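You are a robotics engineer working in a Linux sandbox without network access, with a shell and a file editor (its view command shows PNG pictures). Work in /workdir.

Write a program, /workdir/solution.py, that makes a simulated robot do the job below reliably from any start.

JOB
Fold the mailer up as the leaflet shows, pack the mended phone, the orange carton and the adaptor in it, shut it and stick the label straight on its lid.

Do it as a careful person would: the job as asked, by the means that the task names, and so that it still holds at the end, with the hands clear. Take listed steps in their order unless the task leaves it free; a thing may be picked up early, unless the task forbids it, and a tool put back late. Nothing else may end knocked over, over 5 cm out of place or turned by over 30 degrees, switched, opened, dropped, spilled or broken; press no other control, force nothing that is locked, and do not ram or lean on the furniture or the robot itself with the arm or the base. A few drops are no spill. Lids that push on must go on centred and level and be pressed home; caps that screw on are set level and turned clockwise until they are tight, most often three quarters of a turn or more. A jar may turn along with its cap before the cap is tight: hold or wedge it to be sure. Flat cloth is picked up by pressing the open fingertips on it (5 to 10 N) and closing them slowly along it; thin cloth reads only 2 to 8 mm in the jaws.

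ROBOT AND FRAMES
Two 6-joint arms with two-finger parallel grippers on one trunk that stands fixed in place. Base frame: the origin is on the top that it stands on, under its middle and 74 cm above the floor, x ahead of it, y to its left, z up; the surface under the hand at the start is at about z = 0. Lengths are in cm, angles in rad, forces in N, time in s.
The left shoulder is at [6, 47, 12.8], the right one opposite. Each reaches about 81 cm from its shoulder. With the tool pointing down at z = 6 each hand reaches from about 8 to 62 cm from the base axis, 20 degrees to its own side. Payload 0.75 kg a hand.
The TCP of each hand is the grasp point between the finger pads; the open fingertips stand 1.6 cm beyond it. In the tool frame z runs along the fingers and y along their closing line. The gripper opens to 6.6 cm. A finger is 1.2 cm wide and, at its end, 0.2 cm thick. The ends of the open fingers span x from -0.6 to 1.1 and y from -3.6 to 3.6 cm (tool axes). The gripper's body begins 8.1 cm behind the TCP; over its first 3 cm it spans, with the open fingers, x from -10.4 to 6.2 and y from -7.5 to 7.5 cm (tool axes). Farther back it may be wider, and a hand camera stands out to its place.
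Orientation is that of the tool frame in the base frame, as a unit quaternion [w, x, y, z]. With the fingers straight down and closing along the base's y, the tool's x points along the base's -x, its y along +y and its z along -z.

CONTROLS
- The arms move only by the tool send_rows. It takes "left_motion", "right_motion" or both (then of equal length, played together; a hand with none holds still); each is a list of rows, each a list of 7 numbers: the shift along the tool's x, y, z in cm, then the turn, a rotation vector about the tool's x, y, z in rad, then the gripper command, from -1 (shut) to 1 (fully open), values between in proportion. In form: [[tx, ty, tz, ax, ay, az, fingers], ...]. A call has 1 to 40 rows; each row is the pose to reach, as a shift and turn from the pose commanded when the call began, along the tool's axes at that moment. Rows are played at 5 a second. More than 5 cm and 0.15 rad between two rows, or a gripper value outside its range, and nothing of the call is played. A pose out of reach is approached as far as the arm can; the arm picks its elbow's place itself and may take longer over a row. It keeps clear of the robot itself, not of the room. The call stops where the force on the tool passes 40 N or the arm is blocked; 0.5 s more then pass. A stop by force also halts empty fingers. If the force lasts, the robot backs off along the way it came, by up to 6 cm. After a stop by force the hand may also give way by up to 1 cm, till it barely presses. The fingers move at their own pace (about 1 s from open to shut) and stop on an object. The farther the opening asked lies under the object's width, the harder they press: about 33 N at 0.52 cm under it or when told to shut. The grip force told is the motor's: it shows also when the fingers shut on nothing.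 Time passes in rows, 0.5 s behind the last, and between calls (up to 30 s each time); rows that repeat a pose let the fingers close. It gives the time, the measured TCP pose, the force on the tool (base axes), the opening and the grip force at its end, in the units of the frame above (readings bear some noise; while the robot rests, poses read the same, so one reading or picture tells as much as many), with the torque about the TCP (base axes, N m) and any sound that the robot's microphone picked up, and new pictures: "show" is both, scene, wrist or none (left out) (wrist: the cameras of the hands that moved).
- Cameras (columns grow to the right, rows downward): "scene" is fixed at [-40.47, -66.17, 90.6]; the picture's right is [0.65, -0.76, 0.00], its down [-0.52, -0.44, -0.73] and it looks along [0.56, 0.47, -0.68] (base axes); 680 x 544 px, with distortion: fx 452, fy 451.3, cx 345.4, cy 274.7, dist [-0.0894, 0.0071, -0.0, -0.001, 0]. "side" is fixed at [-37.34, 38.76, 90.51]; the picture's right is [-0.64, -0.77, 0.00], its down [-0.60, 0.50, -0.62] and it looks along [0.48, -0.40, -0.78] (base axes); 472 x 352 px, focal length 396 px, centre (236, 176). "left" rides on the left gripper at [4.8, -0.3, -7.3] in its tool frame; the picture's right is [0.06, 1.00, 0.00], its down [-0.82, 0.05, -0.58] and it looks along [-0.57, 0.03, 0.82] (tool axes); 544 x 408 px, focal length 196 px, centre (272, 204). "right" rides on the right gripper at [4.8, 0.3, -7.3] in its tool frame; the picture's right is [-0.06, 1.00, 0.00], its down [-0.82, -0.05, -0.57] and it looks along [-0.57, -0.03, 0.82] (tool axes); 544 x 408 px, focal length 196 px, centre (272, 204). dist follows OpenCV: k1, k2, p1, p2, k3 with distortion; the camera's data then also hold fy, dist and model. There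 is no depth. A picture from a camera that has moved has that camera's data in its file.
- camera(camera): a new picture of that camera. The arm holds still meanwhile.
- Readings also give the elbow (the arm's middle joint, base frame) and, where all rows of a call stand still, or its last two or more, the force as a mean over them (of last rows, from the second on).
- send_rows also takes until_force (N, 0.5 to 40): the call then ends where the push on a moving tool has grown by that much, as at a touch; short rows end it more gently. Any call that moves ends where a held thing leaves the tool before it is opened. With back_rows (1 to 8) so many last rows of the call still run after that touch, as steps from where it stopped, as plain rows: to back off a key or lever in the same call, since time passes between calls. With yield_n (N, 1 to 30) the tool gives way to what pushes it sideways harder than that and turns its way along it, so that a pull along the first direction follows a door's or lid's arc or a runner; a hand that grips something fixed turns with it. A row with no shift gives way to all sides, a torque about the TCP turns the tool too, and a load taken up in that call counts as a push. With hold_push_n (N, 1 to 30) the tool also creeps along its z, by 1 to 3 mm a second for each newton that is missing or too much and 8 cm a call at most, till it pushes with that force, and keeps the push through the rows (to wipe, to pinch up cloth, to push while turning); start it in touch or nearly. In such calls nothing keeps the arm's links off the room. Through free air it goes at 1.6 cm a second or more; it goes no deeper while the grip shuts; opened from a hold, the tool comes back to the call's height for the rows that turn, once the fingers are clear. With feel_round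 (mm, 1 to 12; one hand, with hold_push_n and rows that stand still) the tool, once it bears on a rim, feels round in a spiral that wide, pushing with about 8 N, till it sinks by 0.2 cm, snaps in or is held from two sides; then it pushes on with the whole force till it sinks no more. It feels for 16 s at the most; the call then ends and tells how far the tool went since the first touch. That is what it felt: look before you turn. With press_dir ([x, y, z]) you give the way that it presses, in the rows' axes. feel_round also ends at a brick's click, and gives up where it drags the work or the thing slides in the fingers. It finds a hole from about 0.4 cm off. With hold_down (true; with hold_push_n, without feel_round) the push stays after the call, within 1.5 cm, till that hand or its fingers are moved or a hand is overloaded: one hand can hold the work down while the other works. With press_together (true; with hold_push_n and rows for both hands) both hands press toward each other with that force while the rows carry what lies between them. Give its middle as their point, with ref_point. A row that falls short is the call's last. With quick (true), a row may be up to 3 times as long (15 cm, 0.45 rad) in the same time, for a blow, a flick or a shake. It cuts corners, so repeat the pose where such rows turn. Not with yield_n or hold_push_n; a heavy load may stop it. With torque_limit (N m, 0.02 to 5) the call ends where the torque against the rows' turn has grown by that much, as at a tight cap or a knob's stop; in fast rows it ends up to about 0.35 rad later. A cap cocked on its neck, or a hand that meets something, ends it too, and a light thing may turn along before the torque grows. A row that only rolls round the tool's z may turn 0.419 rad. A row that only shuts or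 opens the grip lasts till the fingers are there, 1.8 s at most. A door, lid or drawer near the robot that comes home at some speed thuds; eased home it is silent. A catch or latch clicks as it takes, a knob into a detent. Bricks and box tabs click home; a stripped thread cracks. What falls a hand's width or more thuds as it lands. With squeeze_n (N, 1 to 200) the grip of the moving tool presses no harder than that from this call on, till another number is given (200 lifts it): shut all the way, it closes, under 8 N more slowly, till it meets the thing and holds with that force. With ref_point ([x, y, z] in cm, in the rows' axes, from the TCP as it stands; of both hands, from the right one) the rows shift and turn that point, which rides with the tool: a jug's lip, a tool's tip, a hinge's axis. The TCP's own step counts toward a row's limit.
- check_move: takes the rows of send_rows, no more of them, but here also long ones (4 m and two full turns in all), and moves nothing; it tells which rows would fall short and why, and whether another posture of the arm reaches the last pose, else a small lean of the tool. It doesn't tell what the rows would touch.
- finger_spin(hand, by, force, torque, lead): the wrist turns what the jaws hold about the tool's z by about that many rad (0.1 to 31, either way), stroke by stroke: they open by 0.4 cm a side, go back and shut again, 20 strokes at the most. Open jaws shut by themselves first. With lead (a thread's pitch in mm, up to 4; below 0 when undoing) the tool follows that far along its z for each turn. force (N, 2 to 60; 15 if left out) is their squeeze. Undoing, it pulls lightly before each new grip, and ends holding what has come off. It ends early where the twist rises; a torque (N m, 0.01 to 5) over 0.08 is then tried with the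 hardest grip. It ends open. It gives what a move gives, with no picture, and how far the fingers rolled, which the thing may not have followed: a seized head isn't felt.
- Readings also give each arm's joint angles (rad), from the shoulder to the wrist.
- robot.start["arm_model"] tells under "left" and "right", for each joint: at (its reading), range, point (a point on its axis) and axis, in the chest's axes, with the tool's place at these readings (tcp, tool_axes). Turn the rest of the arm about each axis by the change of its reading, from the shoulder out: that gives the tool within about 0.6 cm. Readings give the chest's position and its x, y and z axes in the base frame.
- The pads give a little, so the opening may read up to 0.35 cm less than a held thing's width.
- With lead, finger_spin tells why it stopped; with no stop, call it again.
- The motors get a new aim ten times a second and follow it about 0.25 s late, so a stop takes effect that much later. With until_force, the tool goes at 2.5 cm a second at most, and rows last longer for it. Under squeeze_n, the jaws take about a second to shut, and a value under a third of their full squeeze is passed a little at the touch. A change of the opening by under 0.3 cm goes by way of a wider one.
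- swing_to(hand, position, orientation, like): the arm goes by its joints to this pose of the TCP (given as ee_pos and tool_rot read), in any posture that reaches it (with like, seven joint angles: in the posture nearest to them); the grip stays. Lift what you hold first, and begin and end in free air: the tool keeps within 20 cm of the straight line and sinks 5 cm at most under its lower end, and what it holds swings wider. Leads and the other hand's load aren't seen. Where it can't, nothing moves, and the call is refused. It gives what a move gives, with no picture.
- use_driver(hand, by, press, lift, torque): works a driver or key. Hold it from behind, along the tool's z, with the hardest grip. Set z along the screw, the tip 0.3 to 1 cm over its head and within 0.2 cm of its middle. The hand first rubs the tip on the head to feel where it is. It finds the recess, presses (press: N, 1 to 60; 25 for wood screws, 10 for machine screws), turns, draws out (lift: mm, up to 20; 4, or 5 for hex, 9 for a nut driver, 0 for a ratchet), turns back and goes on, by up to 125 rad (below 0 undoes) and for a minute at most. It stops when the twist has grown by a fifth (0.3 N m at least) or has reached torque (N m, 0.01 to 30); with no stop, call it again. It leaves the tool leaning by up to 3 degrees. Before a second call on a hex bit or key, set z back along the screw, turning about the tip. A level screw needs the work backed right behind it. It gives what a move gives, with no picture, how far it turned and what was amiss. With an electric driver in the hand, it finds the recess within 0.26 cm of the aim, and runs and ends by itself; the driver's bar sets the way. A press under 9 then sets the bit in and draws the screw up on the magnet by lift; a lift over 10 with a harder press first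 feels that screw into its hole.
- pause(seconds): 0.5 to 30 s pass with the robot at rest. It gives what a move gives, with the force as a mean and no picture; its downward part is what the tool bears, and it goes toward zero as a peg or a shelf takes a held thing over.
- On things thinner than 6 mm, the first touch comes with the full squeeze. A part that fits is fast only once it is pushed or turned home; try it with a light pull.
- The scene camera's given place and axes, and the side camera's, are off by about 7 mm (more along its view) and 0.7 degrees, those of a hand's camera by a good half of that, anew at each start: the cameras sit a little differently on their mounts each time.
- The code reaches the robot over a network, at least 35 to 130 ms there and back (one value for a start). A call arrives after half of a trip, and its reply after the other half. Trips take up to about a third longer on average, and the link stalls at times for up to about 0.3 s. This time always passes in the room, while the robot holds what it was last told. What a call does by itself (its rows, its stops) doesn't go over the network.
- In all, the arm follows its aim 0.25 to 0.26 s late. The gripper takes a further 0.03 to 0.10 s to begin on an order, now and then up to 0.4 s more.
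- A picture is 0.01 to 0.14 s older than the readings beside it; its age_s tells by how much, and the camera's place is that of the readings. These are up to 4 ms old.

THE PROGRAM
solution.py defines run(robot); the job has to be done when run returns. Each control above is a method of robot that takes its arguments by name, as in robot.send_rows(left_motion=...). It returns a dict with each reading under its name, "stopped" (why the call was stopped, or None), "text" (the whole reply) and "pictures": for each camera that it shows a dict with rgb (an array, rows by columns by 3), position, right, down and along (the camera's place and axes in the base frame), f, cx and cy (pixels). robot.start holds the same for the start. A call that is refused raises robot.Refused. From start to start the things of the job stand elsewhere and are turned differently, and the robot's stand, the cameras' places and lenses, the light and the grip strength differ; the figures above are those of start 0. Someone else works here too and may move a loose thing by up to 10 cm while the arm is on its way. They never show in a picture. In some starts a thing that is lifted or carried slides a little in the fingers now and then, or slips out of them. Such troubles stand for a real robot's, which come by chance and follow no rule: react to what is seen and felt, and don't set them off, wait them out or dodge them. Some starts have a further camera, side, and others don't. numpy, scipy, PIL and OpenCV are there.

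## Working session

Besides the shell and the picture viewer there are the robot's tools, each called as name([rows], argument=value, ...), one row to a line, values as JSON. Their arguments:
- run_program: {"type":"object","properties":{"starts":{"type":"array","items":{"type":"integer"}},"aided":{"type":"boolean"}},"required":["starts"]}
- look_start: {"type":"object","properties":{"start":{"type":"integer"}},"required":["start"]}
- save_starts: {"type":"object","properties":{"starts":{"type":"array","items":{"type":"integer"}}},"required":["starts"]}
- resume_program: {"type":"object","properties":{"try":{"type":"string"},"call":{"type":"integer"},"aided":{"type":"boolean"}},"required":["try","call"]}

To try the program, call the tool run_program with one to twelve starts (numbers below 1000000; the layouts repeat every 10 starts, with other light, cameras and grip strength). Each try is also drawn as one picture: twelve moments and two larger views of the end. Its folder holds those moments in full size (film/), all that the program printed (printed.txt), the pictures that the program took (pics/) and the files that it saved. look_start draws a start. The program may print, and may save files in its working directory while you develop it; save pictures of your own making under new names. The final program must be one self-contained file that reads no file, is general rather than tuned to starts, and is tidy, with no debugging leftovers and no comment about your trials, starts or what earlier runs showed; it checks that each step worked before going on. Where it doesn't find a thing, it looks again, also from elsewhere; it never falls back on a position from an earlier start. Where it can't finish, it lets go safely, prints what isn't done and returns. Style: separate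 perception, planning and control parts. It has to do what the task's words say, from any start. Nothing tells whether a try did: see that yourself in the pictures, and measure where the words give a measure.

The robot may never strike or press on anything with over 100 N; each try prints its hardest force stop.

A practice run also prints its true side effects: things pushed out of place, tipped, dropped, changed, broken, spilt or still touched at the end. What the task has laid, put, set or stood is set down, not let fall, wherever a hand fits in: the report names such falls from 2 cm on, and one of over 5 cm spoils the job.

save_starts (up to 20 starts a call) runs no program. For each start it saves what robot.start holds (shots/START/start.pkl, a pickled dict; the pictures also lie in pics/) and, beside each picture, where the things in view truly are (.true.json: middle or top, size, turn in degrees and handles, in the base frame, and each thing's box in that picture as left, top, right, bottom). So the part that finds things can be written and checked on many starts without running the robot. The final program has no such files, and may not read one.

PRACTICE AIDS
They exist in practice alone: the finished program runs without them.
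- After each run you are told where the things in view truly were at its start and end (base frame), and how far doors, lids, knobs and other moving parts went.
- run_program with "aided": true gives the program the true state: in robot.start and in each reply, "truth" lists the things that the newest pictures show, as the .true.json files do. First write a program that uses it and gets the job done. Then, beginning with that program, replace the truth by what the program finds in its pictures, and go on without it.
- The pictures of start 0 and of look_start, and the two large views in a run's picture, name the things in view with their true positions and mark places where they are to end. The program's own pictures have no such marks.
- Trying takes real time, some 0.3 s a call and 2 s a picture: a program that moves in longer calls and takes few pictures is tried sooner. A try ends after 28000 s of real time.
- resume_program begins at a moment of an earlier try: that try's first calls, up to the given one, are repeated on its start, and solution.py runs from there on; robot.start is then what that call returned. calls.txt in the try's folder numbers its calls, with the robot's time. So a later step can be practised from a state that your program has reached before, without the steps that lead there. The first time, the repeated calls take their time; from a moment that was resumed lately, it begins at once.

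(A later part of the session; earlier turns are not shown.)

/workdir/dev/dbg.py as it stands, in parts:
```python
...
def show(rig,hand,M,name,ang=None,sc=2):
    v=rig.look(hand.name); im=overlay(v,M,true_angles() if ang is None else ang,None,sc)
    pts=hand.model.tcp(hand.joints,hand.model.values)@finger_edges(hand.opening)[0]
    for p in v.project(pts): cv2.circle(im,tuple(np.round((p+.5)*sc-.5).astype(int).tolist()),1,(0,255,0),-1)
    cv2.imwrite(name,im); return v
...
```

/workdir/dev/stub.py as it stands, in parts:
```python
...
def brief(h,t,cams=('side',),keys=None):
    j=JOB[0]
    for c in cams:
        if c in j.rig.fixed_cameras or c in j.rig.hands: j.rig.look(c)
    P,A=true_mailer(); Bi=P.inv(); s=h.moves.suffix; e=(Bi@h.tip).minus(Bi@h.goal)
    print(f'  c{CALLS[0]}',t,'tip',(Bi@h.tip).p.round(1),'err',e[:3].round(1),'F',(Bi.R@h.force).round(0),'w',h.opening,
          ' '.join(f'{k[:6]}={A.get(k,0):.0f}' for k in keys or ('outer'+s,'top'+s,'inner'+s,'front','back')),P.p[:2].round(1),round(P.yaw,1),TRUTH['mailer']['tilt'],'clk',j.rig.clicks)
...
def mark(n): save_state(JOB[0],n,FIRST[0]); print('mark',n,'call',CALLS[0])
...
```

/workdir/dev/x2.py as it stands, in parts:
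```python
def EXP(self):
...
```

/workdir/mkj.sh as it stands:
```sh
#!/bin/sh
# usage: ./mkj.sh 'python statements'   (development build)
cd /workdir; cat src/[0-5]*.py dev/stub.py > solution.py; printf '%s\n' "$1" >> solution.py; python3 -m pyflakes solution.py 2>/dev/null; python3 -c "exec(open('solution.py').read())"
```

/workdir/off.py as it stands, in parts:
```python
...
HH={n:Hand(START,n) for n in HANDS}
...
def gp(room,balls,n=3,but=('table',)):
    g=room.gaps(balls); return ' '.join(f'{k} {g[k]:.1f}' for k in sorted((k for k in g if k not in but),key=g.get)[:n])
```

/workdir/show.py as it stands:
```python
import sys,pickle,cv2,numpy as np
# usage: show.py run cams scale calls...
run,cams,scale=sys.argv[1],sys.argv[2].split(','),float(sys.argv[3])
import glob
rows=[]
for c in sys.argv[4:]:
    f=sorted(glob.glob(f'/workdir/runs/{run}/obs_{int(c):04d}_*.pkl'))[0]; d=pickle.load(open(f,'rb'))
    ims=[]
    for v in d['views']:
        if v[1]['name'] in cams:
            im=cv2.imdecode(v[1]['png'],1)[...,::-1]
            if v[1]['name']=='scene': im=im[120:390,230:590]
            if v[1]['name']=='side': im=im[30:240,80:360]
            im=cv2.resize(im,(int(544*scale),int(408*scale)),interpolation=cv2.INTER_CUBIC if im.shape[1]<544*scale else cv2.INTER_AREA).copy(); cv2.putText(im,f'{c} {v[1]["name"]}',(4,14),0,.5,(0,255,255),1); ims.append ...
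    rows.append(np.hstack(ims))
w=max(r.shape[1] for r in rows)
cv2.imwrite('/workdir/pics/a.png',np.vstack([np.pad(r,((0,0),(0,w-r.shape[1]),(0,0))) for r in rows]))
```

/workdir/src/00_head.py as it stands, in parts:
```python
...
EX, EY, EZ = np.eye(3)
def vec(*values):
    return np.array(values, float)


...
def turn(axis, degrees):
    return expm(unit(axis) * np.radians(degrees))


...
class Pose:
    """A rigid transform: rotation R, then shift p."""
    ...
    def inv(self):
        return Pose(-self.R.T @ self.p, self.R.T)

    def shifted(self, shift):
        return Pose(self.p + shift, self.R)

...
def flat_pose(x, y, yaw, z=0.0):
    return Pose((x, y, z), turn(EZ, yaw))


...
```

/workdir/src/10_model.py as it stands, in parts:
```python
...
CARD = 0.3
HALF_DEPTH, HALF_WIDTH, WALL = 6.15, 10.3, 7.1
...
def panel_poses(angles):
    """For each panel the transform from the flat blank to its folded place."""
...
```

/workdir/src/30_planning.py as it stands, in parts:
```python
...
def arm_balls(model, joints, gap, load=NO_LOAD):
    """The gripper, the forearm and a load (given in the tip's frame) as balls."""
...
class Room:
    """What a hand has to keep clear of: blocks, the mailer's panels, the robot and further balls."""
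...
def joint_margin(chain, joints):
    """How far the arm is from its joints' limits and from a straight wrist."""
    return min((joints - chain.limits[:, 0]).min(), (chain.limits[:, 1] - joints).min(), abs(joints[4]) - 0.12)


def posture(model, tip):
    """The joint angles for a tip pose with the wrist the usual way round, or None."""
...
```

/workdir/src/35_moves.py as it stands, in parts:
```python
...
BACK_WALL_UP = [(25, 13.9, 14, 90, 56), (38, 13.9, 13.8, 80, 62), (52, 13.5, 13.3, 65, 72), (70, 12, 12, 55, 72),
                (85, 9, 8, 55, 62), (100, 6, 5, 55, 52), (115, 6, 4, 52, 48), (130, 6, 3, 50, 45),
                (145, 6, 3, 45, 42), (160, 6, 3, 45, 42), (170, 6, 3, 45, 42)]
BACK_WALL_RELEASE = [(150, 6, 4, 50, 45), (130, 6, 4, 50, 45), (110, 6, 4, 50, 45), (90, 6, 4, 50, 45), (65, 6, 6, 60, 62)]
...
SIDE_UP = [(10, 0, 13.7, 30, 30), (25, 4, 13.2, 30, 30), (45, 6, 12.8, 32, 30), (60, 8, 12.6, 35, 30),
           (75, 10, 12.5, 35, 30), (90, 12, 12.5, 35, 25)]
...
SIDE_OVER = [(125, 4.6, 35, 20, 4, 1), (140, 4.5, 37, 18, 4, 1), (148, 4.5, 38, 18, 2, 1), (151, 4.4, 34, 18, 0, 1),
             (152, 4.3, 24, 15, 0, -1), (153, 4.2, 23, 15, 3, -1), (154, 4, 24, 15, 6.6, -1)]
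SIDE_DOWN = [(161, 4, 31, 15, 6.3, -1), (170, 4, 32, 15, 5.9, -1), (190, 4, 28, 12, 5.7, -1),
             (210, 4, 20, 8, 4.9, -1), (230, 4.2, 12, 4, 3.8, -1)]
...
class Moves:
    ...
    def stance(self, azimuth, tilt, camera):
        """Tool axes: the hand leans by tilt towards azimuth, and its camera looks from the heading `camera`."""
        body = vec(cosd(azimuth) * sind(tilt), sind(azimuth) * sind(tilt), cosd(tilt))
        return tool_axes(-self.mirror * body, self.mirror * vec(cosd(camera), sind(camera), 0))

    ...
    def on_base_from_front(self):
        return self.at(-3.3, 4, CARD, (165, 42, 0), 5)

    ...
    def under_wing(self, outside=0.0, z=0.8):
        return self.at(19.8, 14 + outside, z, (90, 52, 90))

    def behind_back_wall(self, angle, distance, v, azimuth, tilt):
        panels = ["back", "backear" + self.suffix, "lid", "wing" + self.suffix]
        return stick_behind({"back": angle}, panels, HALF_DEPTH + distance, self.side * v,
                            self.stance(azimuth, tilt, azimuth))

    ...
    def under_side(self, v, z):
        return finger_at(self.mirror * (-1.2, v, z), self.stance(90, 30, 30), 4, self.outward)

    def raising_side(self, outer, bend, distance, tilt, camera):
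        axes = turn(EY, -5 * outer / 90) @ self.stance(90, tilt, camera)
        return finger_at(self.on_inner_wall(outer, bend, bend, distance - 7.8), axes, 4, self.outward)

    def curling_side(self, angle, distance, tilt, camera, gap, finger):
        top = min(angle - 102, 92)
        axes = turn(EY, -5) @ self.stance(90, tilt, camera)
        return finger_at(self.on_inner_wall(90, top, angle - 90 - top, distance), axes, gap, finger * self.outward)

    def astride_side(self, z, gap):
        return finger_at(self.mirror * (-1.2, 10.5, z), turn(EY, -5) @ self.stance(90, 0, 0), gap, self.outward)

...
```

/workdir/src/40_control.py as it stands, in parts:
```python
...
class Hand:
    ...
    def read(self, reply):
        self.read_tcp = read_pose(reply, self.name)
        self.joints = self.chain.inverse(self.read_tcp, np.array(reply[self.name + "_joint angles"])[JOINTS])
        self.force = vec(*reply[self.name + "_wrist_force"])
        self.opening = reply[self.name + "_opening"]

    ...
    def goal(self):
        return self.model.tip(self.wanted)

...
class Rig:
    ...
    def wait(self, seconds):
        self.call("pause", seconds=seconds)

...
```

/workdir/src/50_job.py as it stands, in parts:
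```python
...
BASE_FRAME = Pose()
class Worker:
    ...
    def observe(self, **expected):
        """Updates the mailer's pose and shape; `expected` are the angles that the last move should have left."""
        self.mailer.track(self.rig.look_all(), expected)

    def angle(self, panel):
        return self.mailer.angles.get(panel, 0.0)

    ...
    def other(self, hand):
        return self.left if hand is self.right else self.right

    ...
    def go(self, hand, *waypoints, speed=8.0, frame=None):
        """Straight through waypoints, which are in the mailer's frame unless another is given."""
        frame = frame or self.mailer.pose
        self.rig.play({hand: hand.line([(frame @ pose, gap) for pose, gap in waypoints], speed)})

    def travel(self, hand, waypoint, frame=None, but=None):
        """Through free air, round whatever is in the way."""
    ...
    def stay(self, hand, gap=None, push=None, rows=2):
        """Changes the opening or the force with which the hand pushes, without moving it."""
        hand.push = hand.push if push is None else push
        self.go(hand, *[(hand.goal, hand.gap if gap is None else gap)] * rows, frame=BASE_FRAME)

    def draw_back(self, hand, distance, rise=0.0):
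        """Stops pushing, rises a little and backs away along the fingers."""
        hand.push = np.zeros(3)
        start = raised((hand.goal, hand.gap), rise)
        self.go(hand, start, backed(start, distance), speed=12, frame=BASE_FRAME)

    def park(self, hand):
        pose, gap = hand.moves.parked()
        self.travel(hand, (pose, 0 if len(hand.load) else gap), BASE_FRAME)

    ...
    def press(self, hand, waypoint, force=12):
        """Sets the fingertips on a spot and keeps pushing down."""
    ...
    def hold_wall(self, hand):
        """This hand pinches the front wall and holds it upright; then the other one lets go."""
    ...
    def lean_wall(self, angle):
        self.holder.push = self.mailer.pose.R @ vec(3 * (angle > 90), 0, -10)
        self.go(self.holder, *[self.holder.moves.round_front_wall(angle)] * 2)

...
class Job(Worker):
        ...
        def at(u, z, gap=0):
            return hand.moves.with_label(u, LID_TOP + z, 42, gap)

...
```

resume_program(try="077_start2", call=219, aided=true)

```text
start 2: the program ran to its end; ended at 329 s after 49 calls; force stops 0; side effects: send box front is still touched; send box left front ear is still touched; send box left side is still touched; send box left inner is still touched; send box left roll is still touched; picture: runs/081_start2/film.png
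truly, at the start (base frame, cm): mailer middle [19.9, -4.8, 0.2], turned -102.0 degrees; mended phone middle [6.2, 21.9, 0.8], turned -108.0 degrees; mailer inside top [20.3, -4.9, 0.3], turned -102.0 degrees; orange carton middle [6.2, 33.3, 0.8], turned -110.0 degrees; adaptor middle [27.7, 23.9, 1.1], turned -108.0 degrees; label middle [24.0, -46.6, 7.5], turned -78.0 degrees; mailer lid middle [38.7, -8.9, 0.2], turned to -0.0 degrees (shut 90.0, open 0.0); mailer back wall middle [29.4, -6.9, 0.2], turned to -0.0 degrees (shut 90.0, open 0.0); mailer right lid wing middle [36.2, -20.5, 0.2], turned to 0.0 degrees (shut 90.0, open 0.0); mailer right back ear middle [26.6, -19.3, 0.2], turned to 0.0 degrees (shut 90.0, open 0.0); mailer tuck flap middle [47.7, -10.9, 0.2], turned to -0.0 degrees (shut 90.0, open 0.0); mailer left lid wing middle [41.3, 2.6, 0.2], turned to 0.0 degrees (shut 90.0, open 0.0); mailer left inner wall middle [24.6, 16.3, 0.2], turned to 0.0 degrees (shut 90.0, open 0.0); mailer right outer wall middle [17.0, -18.4, 0.2], turned to 0.0 degrees (shut 90.0, open 0.0); mailer left back ear middle [32.0, 5.6, 0.2], turned to 0.0 degrees (shut 90.0, open 0.0); mailer left wall top middle [23.7, 12.5, 0.2], turned to 0.0 degrees (shut 90.0, open 0.0)
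truly, at the end (base frame, cm): mailer middle [29.1, -3.6, 0.2], turned -89.0 degrees; mended phone middle [6.2, 21.9, 0.8], turned -108.0 degrees; mailer inside top [29.5, -3.6, 0.3], turned -89.0 degrees; orange carton middle [6.2, 33.3, 0.8], turned -110.0 degrees; adaptor middle [30.1, 34.1, 1.1], turned -120.0 degrees; label middle [24.0, -46.6, 7.5], turned -78.0 degrees; mailer left back ear middle [32.7, 6.4, 3.9], turned to 90.5 degrees (shut 90.0, open 0.0); mailer left outer wall middle [28.9, 6.7, 3.7], turned to 90.4 degrees (shut 90.0, open 0.0); mailer left inner wall middle [28.9, 5.9, 4.0], turned to 109.3 degrees (shut 90.0, open 0.0); mailer left wall top middle [28.9, 6.4, 7.4], turned to 67.1 degrees (shut 90.0, open 0.0); mailer left front ear middle [25.1, 6.3, 3.9], turned to 90.4 degrees (shut 90.0, open 0.0); mailer right front ear middle [22.7, -16.5, 3.6], turned to -0.5 degrees (shut 90.0, open 0.0); mailer front wall middle [22.5, -3.7, 3.7], turned to 82.8 degrees (shut 90.0, open 0.0); mailer back wall middle [35.7, -3.5, 3.7], turned to 82.7 degrees (shut 90.0, open 0.0); mailer left lid wing middle [36.4, 8.4, 13.2], turned to 7.7 degrees (shut 90.0, open 0.0); mailer right outer wall middle [29.3, -17.5, 0.2], turned to 0.4 degrees (shut 90.0, open 0.0)
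truly, parts that move: mailer lid turns from 90 (shut) to 0 (open) degrees: -0 at the start, -0.4 to -0 on the way, -0.4 at the end; mailer back wall turns from 90 (shut) to 0 (open) degrees: -0 at the start, -0 to 83.1 on the way, 82.7 at the end; mailer right lid wing turns from 90 (shut) to 0 (open) degrees: 0 at the start, 0 to 0 on the way, 0 at the end; mailer right back ear turns from 90 (shut) to 0 (open) degrees: 0 at the start, 0 to 0 on the way, 0 at the end; mailer tuck flap turns from 90 (shut) to 0 (open) degrees: -0 at the start, -0 to -0 on the way, -0 at the end; mailer left lid wing turns from 90 (shut) to 0 (open) degrees: 0 at the start, 0 to 7.8 on the way, 7.7 at the end; mailer left inner wall turns from 90 (shut) to 0 (open) degrees: 0 at the start, 0 to 115.7 on the way, 109.3 at the end; mailer right outer wall turns from 90 (shut) to 0 (open) degrees: 0 at the start, 0 to 0.4 on the way, 0.4 at the end
 8.7  4.1] err [ 0.1 -0.   0.4] F [-3.  7. -0.] w 4.22 outerL=90 topL=66 innerL=65 front=84 back=82 [28.5 -3.3] 3.0 0 clk 0
  c233 astride tip [-1.3  8.9  3.8] err [ 0.4 -0.2  1. ] F [-4. 12.  2.] w 3.57 outerL=91 topL=70 innerL=73 front=84 back=82 [28.8 -3.5] 2.0 0 clk 0
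mark 53 call 233
  c235 1 tip [-1.4 10.   3.6] err [ 0.3 -0.2  0.8] F [  5. -12.  -0.] w 1.23 outerL=90 topL=71 innerL=103 front=84 back=82 [28.7 -3.4] 2.0 0 clk 0
  c237 sq15 tip [-1.4 10.1  3.7] err [ 0.3 -0.1  0.9] F [  6. -11.   0.] w 1.08 outerL=90 topL=69 innerL=107 front=84 back=82 [28.7 -3.4] 2.0 0 clk 0
  c239 z 2 tip [-1.4 10.1  3.6] err [ 0.3 -0.1  1.6] F [-3.  7. 22.] w 1.01 outerL=90 topL=69 innerL=109 front=84 back=83 [28.7 -3.4] 2.0 0 clk 0
  c241 z 1.2 tip [-1.3 10.1  3.2] err [ 0.4 -0.1  2. ] F [-4. 11. 25.] w 1.06 outerL=90 topL=69 innerL=109 front=84 back=83 [28.7 -3.4] 2.0 0 clk 0
  c243 z 0.4 tip [-1.1 10.1  2. ] err [ 0.6 -0.1  1.6] F [-3.  6. 21.] w 0.89 outerL=90 topL=70 innerL=110 front=84 back=83 [28.7 -3.4] 2.0 0 clk 0
  c245 z -0.4 tip [-1.  10.1  1.4] err [ 0.7 -0.1  1.8] F [-2.  7. 22.] w 0.93 outerL=90 topL=70 innerL=110 front=84 back=83 [28.7 -3.4] 2.0 0 clk 0
  c247 z -1 tip [-0.9 10.1  0.8] err [ 0.8 -0.1  1.8] F [-0.  7. 22.] w 0.91 outerL=90 topL=70 innerL=110 front=84 back=83 [28.7 -3.4] 2.0 0 clk 0
  c250 ease tip [-0.7  9.7  1.1] err [-0.1 -0.3  0.5] F [-1. -1. -9.] w 2.05 outerL=90 topL=64 innerL=106 front=84 back=83 [28.6 -3.3] 3.0 0 clk 0
  c252 lean tip [2.4 9.8 4.2] err [-0.5 -0.6  0.7] F [-1. -3.  3.] w 1.99 outerL=89 topL=59 innerL=104 front=82 back=82 [29.  -3.5] 2.0 0 clk 0
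  c254 shut tip [ 2.3 10.1  4.2] err [-0.2 -0.3  0.7] F [-1.  1.  5.] w 1.12 outerL=90 topL=61 innerL=114 front=82 back=82 [29.1 -3.5] 1.0 0 clk 0
  c256 z 2.8 tip [ 2.5 10.1  3.8] err [-0.  -0.4  1. ] F [-1.  1.  8.] w 1.12 outerL=90 topL=60 innerL=116 front=82 back=82 [29.1 -3.6] 1.0 0 clk 0
  c258 z 2.1 tip [ 2.7 10.2  3.1] err [ 0.1 -0.4  1. ] F [-2. -0.  8.] w 1.12 outerL=90 topL=62 innerL=115 front=82 back=82 [29.1 -3.6] 1.0 0 clk 0
  c260 z 1.4 tip [ 2.7 10.2  2.5] err [ 0.2 -0.3  1.1] F [ 1. -1.  7.] w 1.1 outerL=90 topL=63 innerL=115 front=82 back=82 [29.1 -3.6] 1.0 0 clk 0
  c262 z 0.7 tip [ 2.7 10.1  2.2] err [ 0.2 -0.4  1.5] F [-3.  2. 15.] w 1.14 outerL=90 topL=64 innerL=114 front=82 back=82 [29.1 -3.6] 1.0 0 clk 0
  c264 z 0 tip [ 2.8 10.   2.2] err [ 0.2 -0.5  2.2] F [-5.  7. 24.] w 1.22 outerL=90 topL=66 innerL=110 front=83 back=83 [29.1 -3.6] 1.0 0 clk 0
```

```bash
cd /workdir; cat off.py
```

```text
import glob,pickle,json,time
exec(''.join(open(f).read() for f in sorted(glob.glob('/workdir/src/[0-5]*.py'))))
np.set_printoptions(precision=2, suppress=True, linewidth=200)
START=pickle.load(open('/workdir/shots/2/start.pkl','rb'))
HH={n:Hand(START,n) for n in HANDS}
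NAMES={'mended phone':'phone','orange carton':'carton','adaptor':'adaptor'}
def truth_of(s):
    T={}
    for k in (s%10,s%10+10):
        for f in glob.glob(f'/workdir/shots/{k}/pics/*.true.json'):
            for t in json.load(open(f))['things']: T.setdefault(t['name'],t)
    return T
def layout(s):
    T=truth_of(s); m=T['mailer']; l=T['label']; F=flat_pose(*l['centre'][:2],l['yaw']+90)
    return flat_pose(*m['centre'][:2],m['yaw']+90),{v:Block.standing(*T[k]['centre'][:2],T[k]['yaw']+90,ITEMS[v]) for k,v in NAMES.items()},F
def gp(room,balls,n=3,but=('table',)):
    g=room.gaps(balls); return ' '.join(f'{k} {g[k]:.1f}' for k in sorted((k for k in g if k not in but),key=g.get)[:n])
```

```bash
cd /workdir; cat > t1.py <<'E'
exec(open('/workdir/off.py').read())
R=HH['right']; m=R.moves
for place in (flat_pose(25,-3,0),flat_pose(27.2,-2.8,3),flat_pose(21,-1,10)):
  for tilt in (40,30):
    print(place.p,tilt)
    for a in (0,-30,-60,-80,-102,-120,-135,-150):
        pose,_=m.at(HALF_DEPTH,13.6,CARD/2+3.8,(90,tilt,90)); on=panel_poses({'back':90})['back'].inv()@pose
        T=place@panel_poses({'back':92,'backearR':a})['backearR']@on
        q=posture(R.model,T)
        if q is None: print('  ',a,None); continue
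        room=Room({},place,{'back':92,'front':87,'backearR':a})
        print('  ',a,q.round(2),round(joint_margin(R.chain,q),2),gp(room,arm_balls(R.model,q,0),4,('table','backearR')))
E
python3 t1.py; python3 show.py 076_start2 scene,side,right 0.9 153 161
```

```text
[25. -3.  0.] 40
   0 [ 0.6   0.09  2.28  1.1   0.61 -1.87] 0.49 wingR 1.2 back 3.3 outerR 3.5 lid 4.5
   -30 [ 0.52  0.3   1.94  0.81  1.05 -2.06] 0.92 wingR 1.8 back 3.2 leaflet 3.8 outerR 3.9
   -60 [ 0.57  0.54  1.53  0.6   1.43 -2.25] 0.68 leaflet 2.1 back 3.3 wingR 3.3 lid 4.1
   -80 [ 0.64  0.7   1.24  0.47  1.68 -2.39] 0.52 back 3.3 leaflet 3.5 lid 3.8 wingR 3.8
   -102 [ 0.74  0.86  0.93  0.33  1.93 -2.59] 0.27 back 3.1 tuck 3.4 lid 3.4 wingR 3.7
   -120 [ 0.83  0.98  0.7   0.2   2.1  -2.79] 0.1 tuck 2.3 lid 2.6 back 2.7 wingR 3.0
   -135 None
   -150 None
[25. -3.  0.] 30
   0 [ 0.68  0.09  2.19  0.69  0.61 -1.43] 0.49 wingR 0.1 lid 1.8 tuck 2.0 back 3.2
   -30 [ 0.6   0.27  1.91  0.61  0.98 -1.85] 0.86 wingR 0.6 lid 1.7 tuck 1.8 back 3.2
   -60 [ 0.63  0.47  1.58  0.47  1.32 -2.16] 0.76 wingR 1.1 lid 1.3 tuck 1.4 back 3.2
   -80 [ 0.69  0.6   1.35  0.37  1.53 -2.36] 0.63 tuck 1.0 lid 1.1 wingR 1.3 back 3.2
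   -102 [ 0.77  0.72  1.12  0.25  1.72 -2.6 ] 0.46 tuck 0.6 lid 0.8 wingR 1.1 back 3.1
   -120 [ 0.84  0.8   0.97  0.14  1.84 -2.81] 0.24 tuck 0.0 lid 0.3 wingR 0.9 back 2.6
   -135 [ 0.91  0.84  0.9   0.04  1.89 -3.01] 0.04 tuck -0.6 lid -0.3 wingR 0.8 back 1.8
   -150 None
[27.2 -2.8  0. ] 40
   0 [ 0.55  0.18  2.15  1.03  0.7  -1.87] 0.58 wingR 1.2 leaflet 3.2 back 3.3 outerR 3.5
   -30 [ 0.5   0.4   1.78  0.77  1.13 -2.06] 0.82 leaflet 1.1 wingR 1.8 back 3.2 outerR 3.9
   -60 [ 0.56  0.64  1.34  0.57  1.54 -2.25] 0.58 leaflet 1.0 back 3.3 wingR 3.3 lid 4.1
   -80 [ 0.63  0.82  1.02  0.45  1.8  -2.4 ] 0.4 leaflet 3.0 back 3.3 lid 3.8 wingR 3.8
   -102 [ 0.73  1.03  0.61  0.32  2.09 -2.6 ] 0.1 back 3.1 wingR 3.1 tuck 3.4 lid 3.4
   -120 None
   -135 None
   -150 None
[27.2 -2.8  0. ] 30
   0 [ 0.63  0.17  2.07  0.68  0.69 -1.49] 0.57 wingR 0.1 lid 1.8 tuck 2.0 back 3.2
   -30 [ 0.58  0.36  1.77  0.59  1.07 -1.88] 0.87 wingR 0.6 lid 1.7 tuck 1.8 leaflet 2.6
   -60 [ 0.62  0.56  1.41  0.45  1.41 -2.19] 0.66 wingR 1.1 lid 1.3 tuck 1.4 back 3.2
   -80 [ 0.67  0.7   1.16  0.35  1.63 -2.39] 0.52 tuck 1.0 lid 1.1 wingR 1.3 back 3.2
   -102 [ 0.75  0.84  0.9   0.23  1.83 -2.64] 0.37 tuck 0.6 lid 0.8 wingR 1.1 back 3.1
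   -120 [ 0.83  0.93  0.73  0.11  1.96 -2.87] 0.18 tuck 0.0 lid 0.3 wingR 0.9 back 2.6
   -135 None
   -150 [ 0.95  0.96  0.69 -0.11  1.99  2.98] 0.07 tuck -3.6 lid -1.8 wingR 0.7 back 0.7
[21. -1.  0.] 40
   0 [ 0.67  0.16  2.18  1.04  0.69 -1.88] 0.57 wingR 1.2 back 3.3 outerR 3.5 lid 4.5
   -30 [ 0.62  0.38  1.82  0.77  1.12 -2.07] 0.85 wingR 1.8 back 3.2 outerR 3.9 lid 4.4
   -60 [ 0.68  0.62  1.39  0.57  1.52 -2.26] 0.6 back 3.3 wingR 3.3 lid 4.1 tuck 4.2
   -80 [ 0.76  0.78  1.08  0.45  1.77 -2.41] 0.43 back 3.3 lid 3.8 wingR 3.8 tuck 3.9
   -102 [ 0.85  0.97  0.72  0.31  2.04 -2.61] 0.16 back 3.1 tuck 3.4 lid 3.4 wingR 3.7
   -120 None
   -135 None
   -150 None
[21. -1.  0.] 30
   0 [ 0.76  0.15  2.1   0.69  0.68 -1.5 ] 0.56 wingR 0.1 lid 1.8 tuck 2.0 back 3.2
   -30 [ 0.7   0.33  1.81  0.59  1.05 -1.89] 0.89 wingR 0.6 lid 1.7 tuck 1.8 back 3.2
   -60 [ 0.74  0.54  1.46  0.45  1.4  -2.19] 0.68 wingR 1.1 lid 1.3 tuck 1.4 back 3.2
   -80 [ 0.8   0.67  1.22  0.35  1.6  -2.4 ] 0.55 tuck 1.0 lid 1.1 wingR 1.3 back 3.2
   -102 [ 0.88  0.8   0.97  0.22  1.8  -2.64] 0.4 tuck 0.6 lid 0.8 wingR 1.1 back 3.1
   -120 [ 0.95  0.89  0.82  0.11  1.92 -2.87] 0.18 tuck 0.0 lid 0.3 wingR 0.9 back 2.6
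   -135 None
   -150 [ 1.08  0.91  0.78 -0.1   1.95  2.99] 0.06 tuck -3.5 lid -1.8 wingR 0.7 back 0.7
```

View /workdir/pics/a.png

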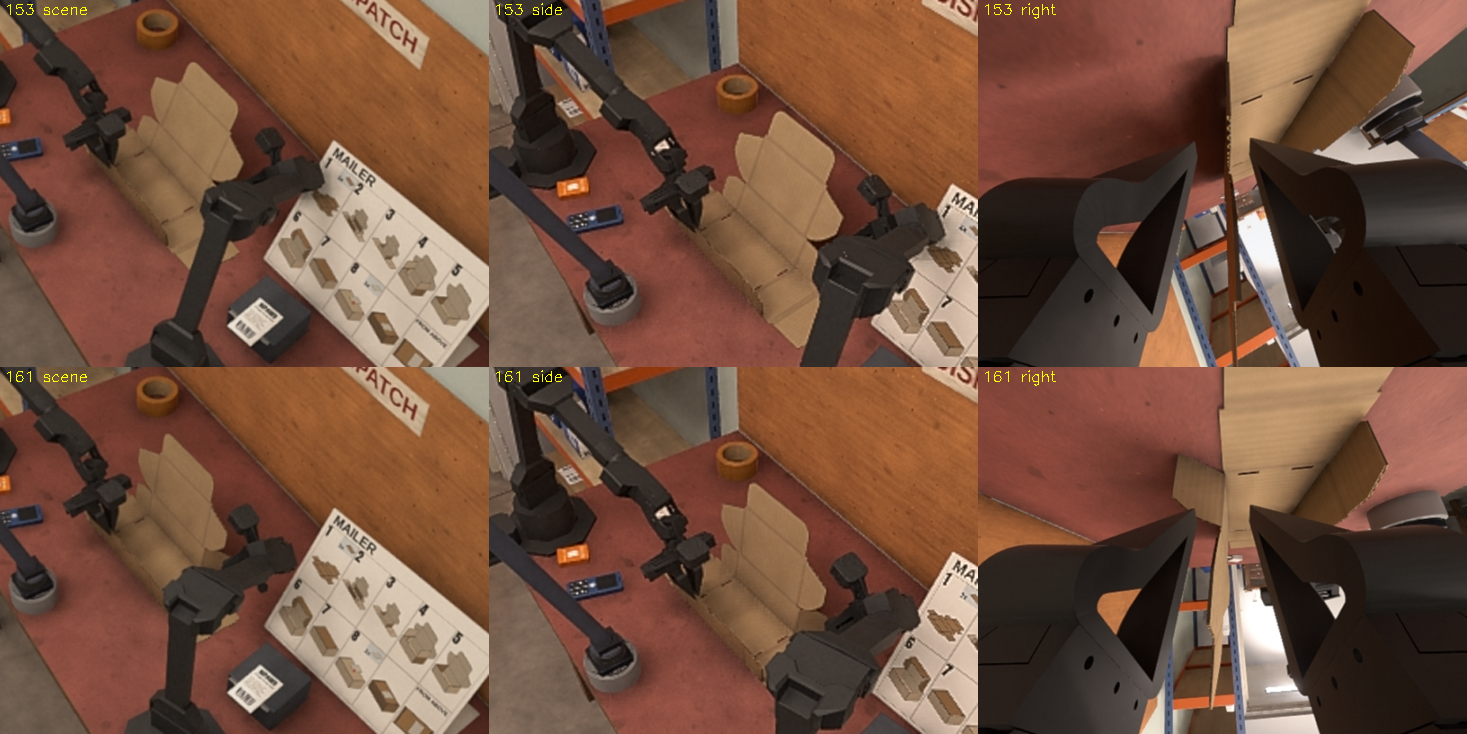

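```bash
cd /workdir; cat > dev/x3.py <<'E'
def EXP(self):
        hand, moves = self.left, self.left.moves
        K=('back','lid','backearL','backearR','front','frontearL','frontearR'); C=('side','scene')
        self.draw_back(hand, 6, 2)
        self.travel(hand, moves.under_wing(3, 6))
        self.observe(base=self.angle("back"))
        self.press(self.right, self.right.moves.on_base_from_front())
        self.observe(base=0)
        self.go(hand, moves.under_wing(3), moves.under_wing())
        self.go(hand, *[moves.behind_back_wall(*row) for row in BACK_WALL_UP[:-2]]); brief(hand,'145',C,K); mark(60)
        self.draw_back(self.right, 8, 0.5); brief(hand,'gone',C,K)
        self.park(self.right)
        self.go(hand, moves.behind_back_wall(150,6.3,1,45,30)); brief(hand,'150',C,K)
        for f in (12,22,30):
            self.stay(hand,push=self.mailer.pose.R@vec(-.15,0,-1)*f,rows=3); brief(hand,f,C,K)
        self.rig.wait(20); brief(hand,'dwell',C,K)
        hand.push=np.zeros(3); self.observe()
        self.go(hand, *[moves.behind_back_wall(*row) for row in BACK_WALL_RELEASE])
        self.go(hand, (hand.goal.shifted(self.mailer.pose.R @ vec(3, 14, 4)), 0), speed=12, frame=BASE_FRAME); brief(hand,'rest',C,K)
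        for k in range(3): self.rig.wait(25); brief(hand,'later',C,K)
E
./mkj.sh "RESUME='076_start2/state_04.pkl'
$(cat dev/x3.py)"
```

```text
(no output)
```

resume_program(try="076_start2", call=98, aided=true)

```text
start 2: the program ran to its end; ended at 277 s after 54 calls; force stops 0; side effects: send box front is still touched; picture: runs/082_start2/film.png
truly, at the start (base frame, cm): mailer middle [19.9, -4.8, 0.2], turned -102.0 degrees; mended phone middle [6.2, 21.9, 0.8], turned -108.0 degrees; mailer inside top [20.3, -4.9, 0.3], turned -102.0 degrees; orange carton middle [6.2, 33.3, 0.8], turned -110.0 degrees; adaptor middle [27.7, 23.9, 1.1], turned -108.0 degrees; label middle [24.0, -46.6, 7.5], turned -78.0 degrees; mailer lid middle [38.7, -8.9, 0.2], turned to -0.0 degrees (shut 90.0, open 0.0); mailer back wall middle [29.4, -6.9, 0.2], turned to -0.0 degrees (shut 90.0, open 0.0); mailer right lid wing middle [36.2, -20.5, 0.2], turned to 0.0 degrees (shut 90.0, open 0.0); mailer right back ear middle [26.6, -19.3, 0.2], turned to 0.0 degrees (shut 90.0, open 0.0); mailer tuck flap middle [47.7, -10.9, 0.2], turned to -0.0 degrees (shut 90.0, open 0.0); mailer left lid wing middle [41.3, 2.6, 0.2], turned to 0.0 degrees (shut 90.0, open 0.0); mailer left inner wall middle [24.6, 16.3, 0.2], turned to 0.0 degrees (shut 90.0, open 0.0); mailer right outer wall middle [17.0, -18.4, 0.2], turned to 0.0 degrees (shut 90.0, open 0.0); mailer left back ear middle [32.0, 5.6, 0.2], turned to 0.0 degrees (shut 90.0, open 0.0); mailer left wall top middle [23.7, 12.5, 0.2], turned to 0.0 degrees (shut 90.0, open 0.0)
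truly, at the end (base frame, cm): mailer middle [16.8, -6.6, 0.2], turned -72.0 degrees; mended phone middle [6.2, 21.9, 0.8], turned -108.0 degrees; mailer inside top [17.2, -6.5, 0.3], turned -72.0 degrees; orange carton middle [6.2, 33.3, 0.8], turned -110.0 degrees; adaptor middle [30.1, 34.1, 1.1], turned -120.0 degrees; label middle [24.0, -46.6, 7.5], turned -78.0 degrees; mailer left lid wing middle [24.3, 8.3, 12.0], turned to 7.9 degrees (shut 90.0, open 0.0); mailer left back ear middle [20.0, 7.9, 3.3], turned to 0.0 degrees (shut 90.0, open 0.0); mailer lid middle [28.3, -2.8, 11.8], turned to -4.9 degrees (shut 90.0, open 0.0); mailer tuck flap middle [32.7, -1.4, 19.8], turned to -0.9 degrees (shut 90.0, open 0.0); mailer left wall top middle [11.3, 10.3, 0.2], turned to -0.1 degrees (shut 90.0, open 0.0); mailer back wall middle [24.1, -4.2, 3.4], turned to 65.2 degrees (shut 90.0, open 0.0); mailer left inner wall middle [10.1, 14.0, 0.2], turned to -0.0 degrees (shut 90.0, open 0.0); mailer left outer wall middle [12.5, 6.6, 0.2], turned to 0.1 degrees (shut 90.0, open 0.0); mailer right lid wing middle [32.0, -14.1, 11.8], turned to -0.7 degrees (shut 90.0, open 0.0); mailer right inner wall middle [23.5, -27.1, 0.2], turned to -0.0 degrees (shut 90.0, open 0.0)
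truly, parts that move: mailer lid turns from 90 (shut) to 0 (open) degrees: -0 at the start, -4.9 to 0.5 on the way, -4.9 at the end; mailer back wall turns from 90 (shut) to 0 (open) degrees: -0 at the start, -0 to 130.5 on the way, 65.2 at the end; mailer right lid wing turns from 90 (shut) to 0 (open) degrees: 0 at the start, -0.7 to 0.2 on the way, -0.7 at the end; mailer right back ear turns from 90 (shut) to 0 (open) degrees: 0 at the start, 0 to 0.1 on the way, 0.1 at the end; mailer tuck flap turns from 90 (shut) to 0 (open) degrees: -0 at the start, -1.2 to -0 on the way, -0.9 at the end; mailer left lid wing turns from 90 (shut) to 0 (open) degrees: 0 at the start, 0 to 8.2 on the way, 7.9 at the end; mailer left inner wall turns from 90 (shut) to 0 (open) degrees: 0 at the start, -0.1 to 0 on the way, -0 at the end; mailer right outer wall turns from 90 (shut) to 0 (open) degrees: 0 at the start, 0 to 2.2 on the way, 0 at the end
  c104 [25.27 -3.2 ] 1 t15 back=15 front=30 base=16 
  c112 [25.3 -3.2] 1 t0  
  c116 145 tip [2.4 3.3 4.3] err [1.1 0.2 0.4] F [-5.  8.  4.] w 0.0 back=130 lid=0 backea=0 backea=0 front=29 fronte=-0 fronte=0 [25.4 -3.3] 0.0 0 clk 0
mark 60 call 116
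  c119 gone tip [2.3 3.3 4.3] err [1.  0.2 0.4] F [-3.  8.  5.] w 0.0 back=130 lid=-1 backea=0 backea=0 front=29 fronte=-0 fronte=0 [25.4 -3.3] 0.0 0 clk 0
  c123 150 tip [5.7 2.7 3.7] err [-0.  -0.   0.2] F [-4. 12.  2.] w 0.0 back=104 lid=-2 backea=0 backea=0 front=28 fronte=-0 fronte=0 [21. -6.] 11.0 0 clk 0
  c126 12 tip [6.5 4.7 0.9] err [ 0.4  1.9 -2.7] F [ 0. -0.  4.] w 0.0 back=107 lid=-3 backea=0 backea=0 front=28 fronte=-0 fronte=0 [20.7 -6.1] 11.0 0 clk 0
  c129 22 tip [6.9 5.4 0. ] err [ 0.8  2.5 -3.5] F [-0. -4. 12.] w 0.0 back=109 lid=-3 backea=0 backea=0 front=28 fronte=-0 fronte=0 [20.7 -6.1] 11.0 1 clk 0
  c132 30 tip [6.9 5.4 0. ] err [ 0.8  2.6 -3.5] F [  3. -17.  23.] w 0.0 back=112 lid=-3 backea=0 backea=0 front=28 fronte=-0 fronte=0 [20.7 -6.1] 11.0 2 clk 0
  c135 dwell tip [6.9 5.3 0. ] err [ 0.8  2.6 -3.6] F [  2. -14.  21.] w 0.0 back=112 lid=-3 backea=0 backea=0 front=28 fronte=-0 fronte=0 [20.7 -6. ] 11.0 2 clk 0
  c139 [20.7 -6. ] 11 t2 lid=-3 back=112 wingL=8 
  c143 rest tip [20.4 17.3  8.5] err [ 0.1 -0.2 -0. ] F [ 6. -6. -6.] w 0.0 back=65 lid=-5 backea=0 backea=0 front=28 fronte=-0 fronte=0 [16.8 -6.6] 18.0 0 clk 0
  c146 later tip [20.2 17.5  8.7] err [-0.1 -0.   0.2] F [ 2. -2. -4.] w 0.0 back=65 lid=-5 backea=0 backea=0 front=28 fronte=-0 fronte=0 [16.8 -6.6] 18.0 0 clk 0
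  c149 later tip [20.2 17.5  8.8] err [-0.1 -0.   0.3] F [ 1. -0. -0.] w 0.0 back=65 lid=-5 backea=0 backea=0 front=28 fronte=-0 fronte=0 [16.8 -6.6] 18.0 0 clk 0
  c152 later tip [20.2 17.5  8.8] err [-0.1 -0.   0.3] F [ 1. -0. -1.] w 0.0 back=65 lid=-5 backea=0 backea=0 front=28 fronte=-0 fronte=0 [16.8 -6.6] 18.0 0 clk 0
```

```bash
cd /workdir; cat > dev/x3.py <<'E'
def EXP(self):
        hand, moves = self.left, self.left.moves
        K=('back','lid','backearL','backearR','front'); C=('side','scene')
        R=self.mailer.pose.R
        self.go(hand, moves.behind_back_wall(145,6.5,1,45,36)); brief(hand,'145',C,K)
        self.stay(hand,push=R@vec(-5,0,-12),rows=3); brief(hand,12,C,K)
        self.draw_back(self.right, 8, 0.5); brief(hand,'gone',C,K)
        self.park(self.right)
        for f,a in ((22,150),(30,155)):
            hand.push=R@vec(-.3,0,-1)*f
            self.go(hand, *[moves.behind_back_wall(a,6.5,1,45,36)]*3); brief(hand,f,C,K)
        self.rig.wait(20); brief(hand,'dwell',C,K)
        hand.push=np.zeros(3); self.observe()
        self.go(hand, *[moves.behind_back_wall(*row) for row in BACK_WALL_RELEASE])
        self.go(hand, (hand.goal.shifted(self.mailer.pose.R @ vec(3, 14, 4)), 0), speed=12, frame=BASE_FRAME); brief(hand,'rest',C,K)
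E
./mkj.sh "RESUME='082_start2/state_60.pkl'
$(cat dev/x3.py)"
```

```text
(no output)
```

resume_program(try="082_start2", call=116, aided=true)

```text
start 2: the program ran to its end; ended at 171 s after 14 calls; force stops 1, the hardest at 47 N; side effects: send box back is still touched; picture: runs/083_start2/film.png
truly, at the start (base frame, cm): mailer middle [19.9, -4.8, 0.2], turned -102.0 degrees; mended phone middle [6.2, 21.9, 0.8], turned -108.0 degrees; mailer inside top [20.3, -4.9, 0.3], turned -102.0 degrees; orange carton middle [6.2, 33.3, 0.8], turned -110.0 degrees; adaptor middle [27.7, 23.9, 1.1], turned -108.0 degrees; label middle [24.0, -46.6, 7.5], turned -78.0 degrees; mailer lid middle [38.7, -8.9, 0.2], turned to -0.0 degrees (shut 90.0, open 0.0); mailer back wall middle [29.4, -6.9, 0.2], turned to -0.0 degrees (shut 90.0, open 0.0); mailer right lid wing middle [36.2, -20.5, 0.2], turned to 0.0 degrees (shut 90.0, open 0.0); mailer right back ear middle [26.6, -19.3, 0.2], turned to 0.0 degrees (shut 90.0, open 0.0); mailer tuck flap middle [47.7, -10.9, 0.2], turned to -0.0 degrees (shut 90.0, open 0.0); mailer left lid wing middle [41.3, 2.6, 0.2], turned to 0.0 degrees (shut 90.0, open 0.0); mailer left inner wall middle [24.6, 16.3, 0.2], turned to 0.0 degrees (shut 90.0, open 0.0); mailer right outer wall middle [17.0, -18.4, 0.2], turned to 0.0 degrees (shut 90.0, open 0.0); mailer left back ear middle [32.0, 5.6, 0.2], turned to 0.0 degrees (shut 90.0, open 0.0); mailer left wall top middle [23.7, 12.5, 0.2], turned to 0.0 degrees (shut 90.0, open 0.0)
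truly, at the end (base frame, cm): mailer middle [24.9, -3.4, 0.2], turned -72.0 degrees; mended phone middle [6.2, 21.9, 0.8], turned -108.0 degrees; mailer inside top [25.3, -3.3, 0.3], turned -72.0 degrees; orange carton middle [6.2, 33.3, 0.8], turned -110.0 degrees; adaptor middle [30.1, 34.1, 1.1], turned -120.0 degrees; label middle [24.0, -46.6, 7.5], turned -78.0 degrees; mailer back wall middle [27.9, -2.5, 2.2], turned to 145.2 degrees (shut 90.0, open 0.0); mailer lid middle [21.4, -4.5, 8.8], turned to -14.6 degrees (shut 90.0, open 0.0); mailer left back ear middle [25.0, 9.7, 3.1], turned to -26.6 degrees (shut 90.0, open 0.0); mailer left lid wing middle [17.6, 6.7, 8.5], turned to 7.7 degrees (shut 90.0, open 0.0); mailer front wall middle [16.0, -6.2, 1.8], turned to 28.4 degrees (shut 90.0, open 0.0); mailer left outer wall middle [20.7, 9.8, 0.2], turned to 0.2 degrees (shut 90.0, open 0.0); mailer right back ear middle [32.5, -14.1, 3.1], turned to -26.6 degrees (shut 90.0, open 0.0); mailer right lid wing middle [25.0, -15.8, 8.8], turned to -1.1 degrees (shut 90.0, open 0.0); mailer left front ear middle [12.3, 6.0, 1.8], turned to -0.1 degrees (shut 90.0, open 0.0); mailer left wall top middle [19.5, 13.5, 0.2], turned to -0.2 degrees (shut 90.0, open 0.0)
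truly, parts that move: mailer lid turns from 90 (shut) to 0 (open) degrees: -0 at the start, -16 to 0.5 on the way, -14.6 at the end; mailer back wall turns from 90 (shut) to 0 (open) degrees: -0 at the start, -0 to 148.4 on the way, 145.2 at the end; mailer right lid wing turns from 90 (shut) to 0 (open) degrees: 0 at the start, -1.1 to 0.2 on the way, -1.1 at the end; mailer right back ear turns from 90 (shut) to 0 (open) degrees: 0 at the start, -26.9 to 0.1 on the way, -26.6 at the end; mailer tuck flap turns from 90 (shut) to 0 (open) degrees: -0 at the start, -3.4 to -0 on the way, -3.4 at the end; mailer left lid wing turns from 90 (shut) to 0 (open) degrees: 0 at the start, 0 to 8.2 on the way, 7.7 at the end; mailer left inner wall turns from 90 (shut) to 0 (open) degrees: 0 at the start, -0.1 to 0 on the way, -0.1 at the end; mailer right outer wall turns from 90 (shut) to 0 (open) degrees: 0 at the start, 0 to 0.6 on the way, 0.1 at the end
  c119 145 tip [2.3 1.6 4.3] err [1.4 0.5 0.2] F [-4. 12.  3.] w 0.0 back=130 lid=-0 backea=0 backea=0 front=29 [25.4 -3.3] 0.0 0 clk 0
  c122 12 tip [1.7 1.8 3.7] err [ 0.8  0.7 -0.5] F [  9. -11.  14.] w 0.0 back=140 lid=-16 backea=-9 backea=-9 front=29 [25.4 -3.3] 0.0 0 clk 0
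  c125 gone tip [1.6 1.9 3.5] err [ 0.4  0.8 -0.7] F [ 11. -13.  16.] w 0.0 back=142 lid=-15 backea=-12 backea=-9 front=29 [25.1 -3.2] 0.0 0 clk 0
  c129 22 tip [1.9 2.5 2.5] err [ 0.7  1.3 -1.2] F [  6. -19.  30.] w 0.0 back=148 lid=-14 backea=-26 backea=-26 front=28 [25.2 -3.7] 18.0 0 clk 0
   >> call 130 stopped in row 2 (left hand): the force on the tool passed its limit at 47 N (the readings
Traceback (most recent call last):
  File "solution.py", line 1966, in run
    try: EXP(job)
         ~~~^^^^^
  File "solution.py", line 1979, in EXP
    self.go(hand, *[moves.behind_back_wall(a,6.5,1,45,36)]*3); brief(hand,f,C,K)
    ~~~~~~~^^^^^^^^^^^^^^^^^^^^^^^^^^^^^^^^^^^^^^^^^^^^^^^^^^
  File "solution.py", line 1292, in go
    self.rig.play({hand: hand.line([(frame @ pose, gap) for pose, gap in waypoints], speed)})
    ~~~~~~~~~~~~~^^^^^^^^^^^^^^^^^^^^^^^^^^^^^^^^^^^^^^^^^^^^^^^^^^^^^^^^^^^^^^^^^^^^^^^^^^^^
  File "solution.py", line 1227, in play
    rows = self.send(rows)
  File "solution.py", line 1251, in send
    raise Failed(f"a move ended early: {reply['stopped'] or 'out of reach'}")
<run_path>.Failed: a move ended early: stopped in row 2 (left hand): the force on the tool passed its limit at 47 N (the readings are from after the stop); the commanded pose is now the measured one
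```

```bash
cd /workdir; cat > dev/x1.py <<'E'
def EXP(self):
        hand=self.left
        moves, holder, s = hand.moves, self.other(hand), hand.moves.suffix
        K=('outerL','topL','innerL','front','back','backearR'); C=('side','scene','right')
        self.hold_wall(holder)
        self.travel(hand, moves.under_side(29, 4))
        self.stay(holder, push=np.zeros(3), rows=1)
        grip = self.mailer.pose.inv() @ holder.tip
        def H(*d): return grip.shifted(vec(*d)),0
        self.go(holder, H(0,2,0)); brief(holder,'left',C,K)
        self.go(holder, H(.5,2,3.2)); brief(holder,'up',C,K)
        self.go(holder, H(-.5,-.5,3.2)); brief(holder,'right',C,K)
        self.go(hand, moves.under_side(26, 0.3), moves.under_side(23.5, 0.3))
        self.go(holder, H(-1,-.5,0))
        self.stay(holder, push=-10 * EZ); brief(holder,'down',C,K)
        self.observe()
        lean = 88 if self.clicked else 95
        self.lean_wall(lean)
        self.observe(front=min(lean, 92))
        self.go(hand, *[moves.raising_side(*row) for row in SIDE_UP])
        self.go(hand, *[moves.curling_side(*row) for row in SIDE_OVER], speed=6)
        self.lean_wall(89)
        self.observe()
        self.go(hand, *[moves.curling_side(*row) for row in SIDE_DOWN], moves.astride_side(2.5, 3.5), speed=5); brief(hand,'astride',C,K)
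        mark(53)
        C=('side',)
        def R(u,z,a,g): return Pose((u,10.5-g/2,z),turn(EY,-a)@moves.stance(90,0,0)),g
        self.go(hand,R(0,2.5,12,3),R(3.6,3,42,3),speed=5); brief(hand,'lean',C,K)
        self.go(hand,R(3.6,3,42,2),R(3.6,3,42,1.05),R(3.6,3,42,1.05),speed=4); brief(hand,'shut',C,K)
        self.go(hand,R(3.6,2,42,1.05),speed=3); brief(hand,'low',C,K)
        for f in (12,22):
            self.stay(hand,push=-f*EZ,rows=3); brief(hand,f,C,K)
        self.stay(hand,push=0*EZ,gap=3,rows=2); brief(hand,'open',C,K)
        self.draw_back(hand,9,1); brief(hand,'gone',C,K)
E
./mkj.sh "RESUME='076_start2/state_09.pkl'
$(cat dev/x1.py)"
```

```text
(no output)
```

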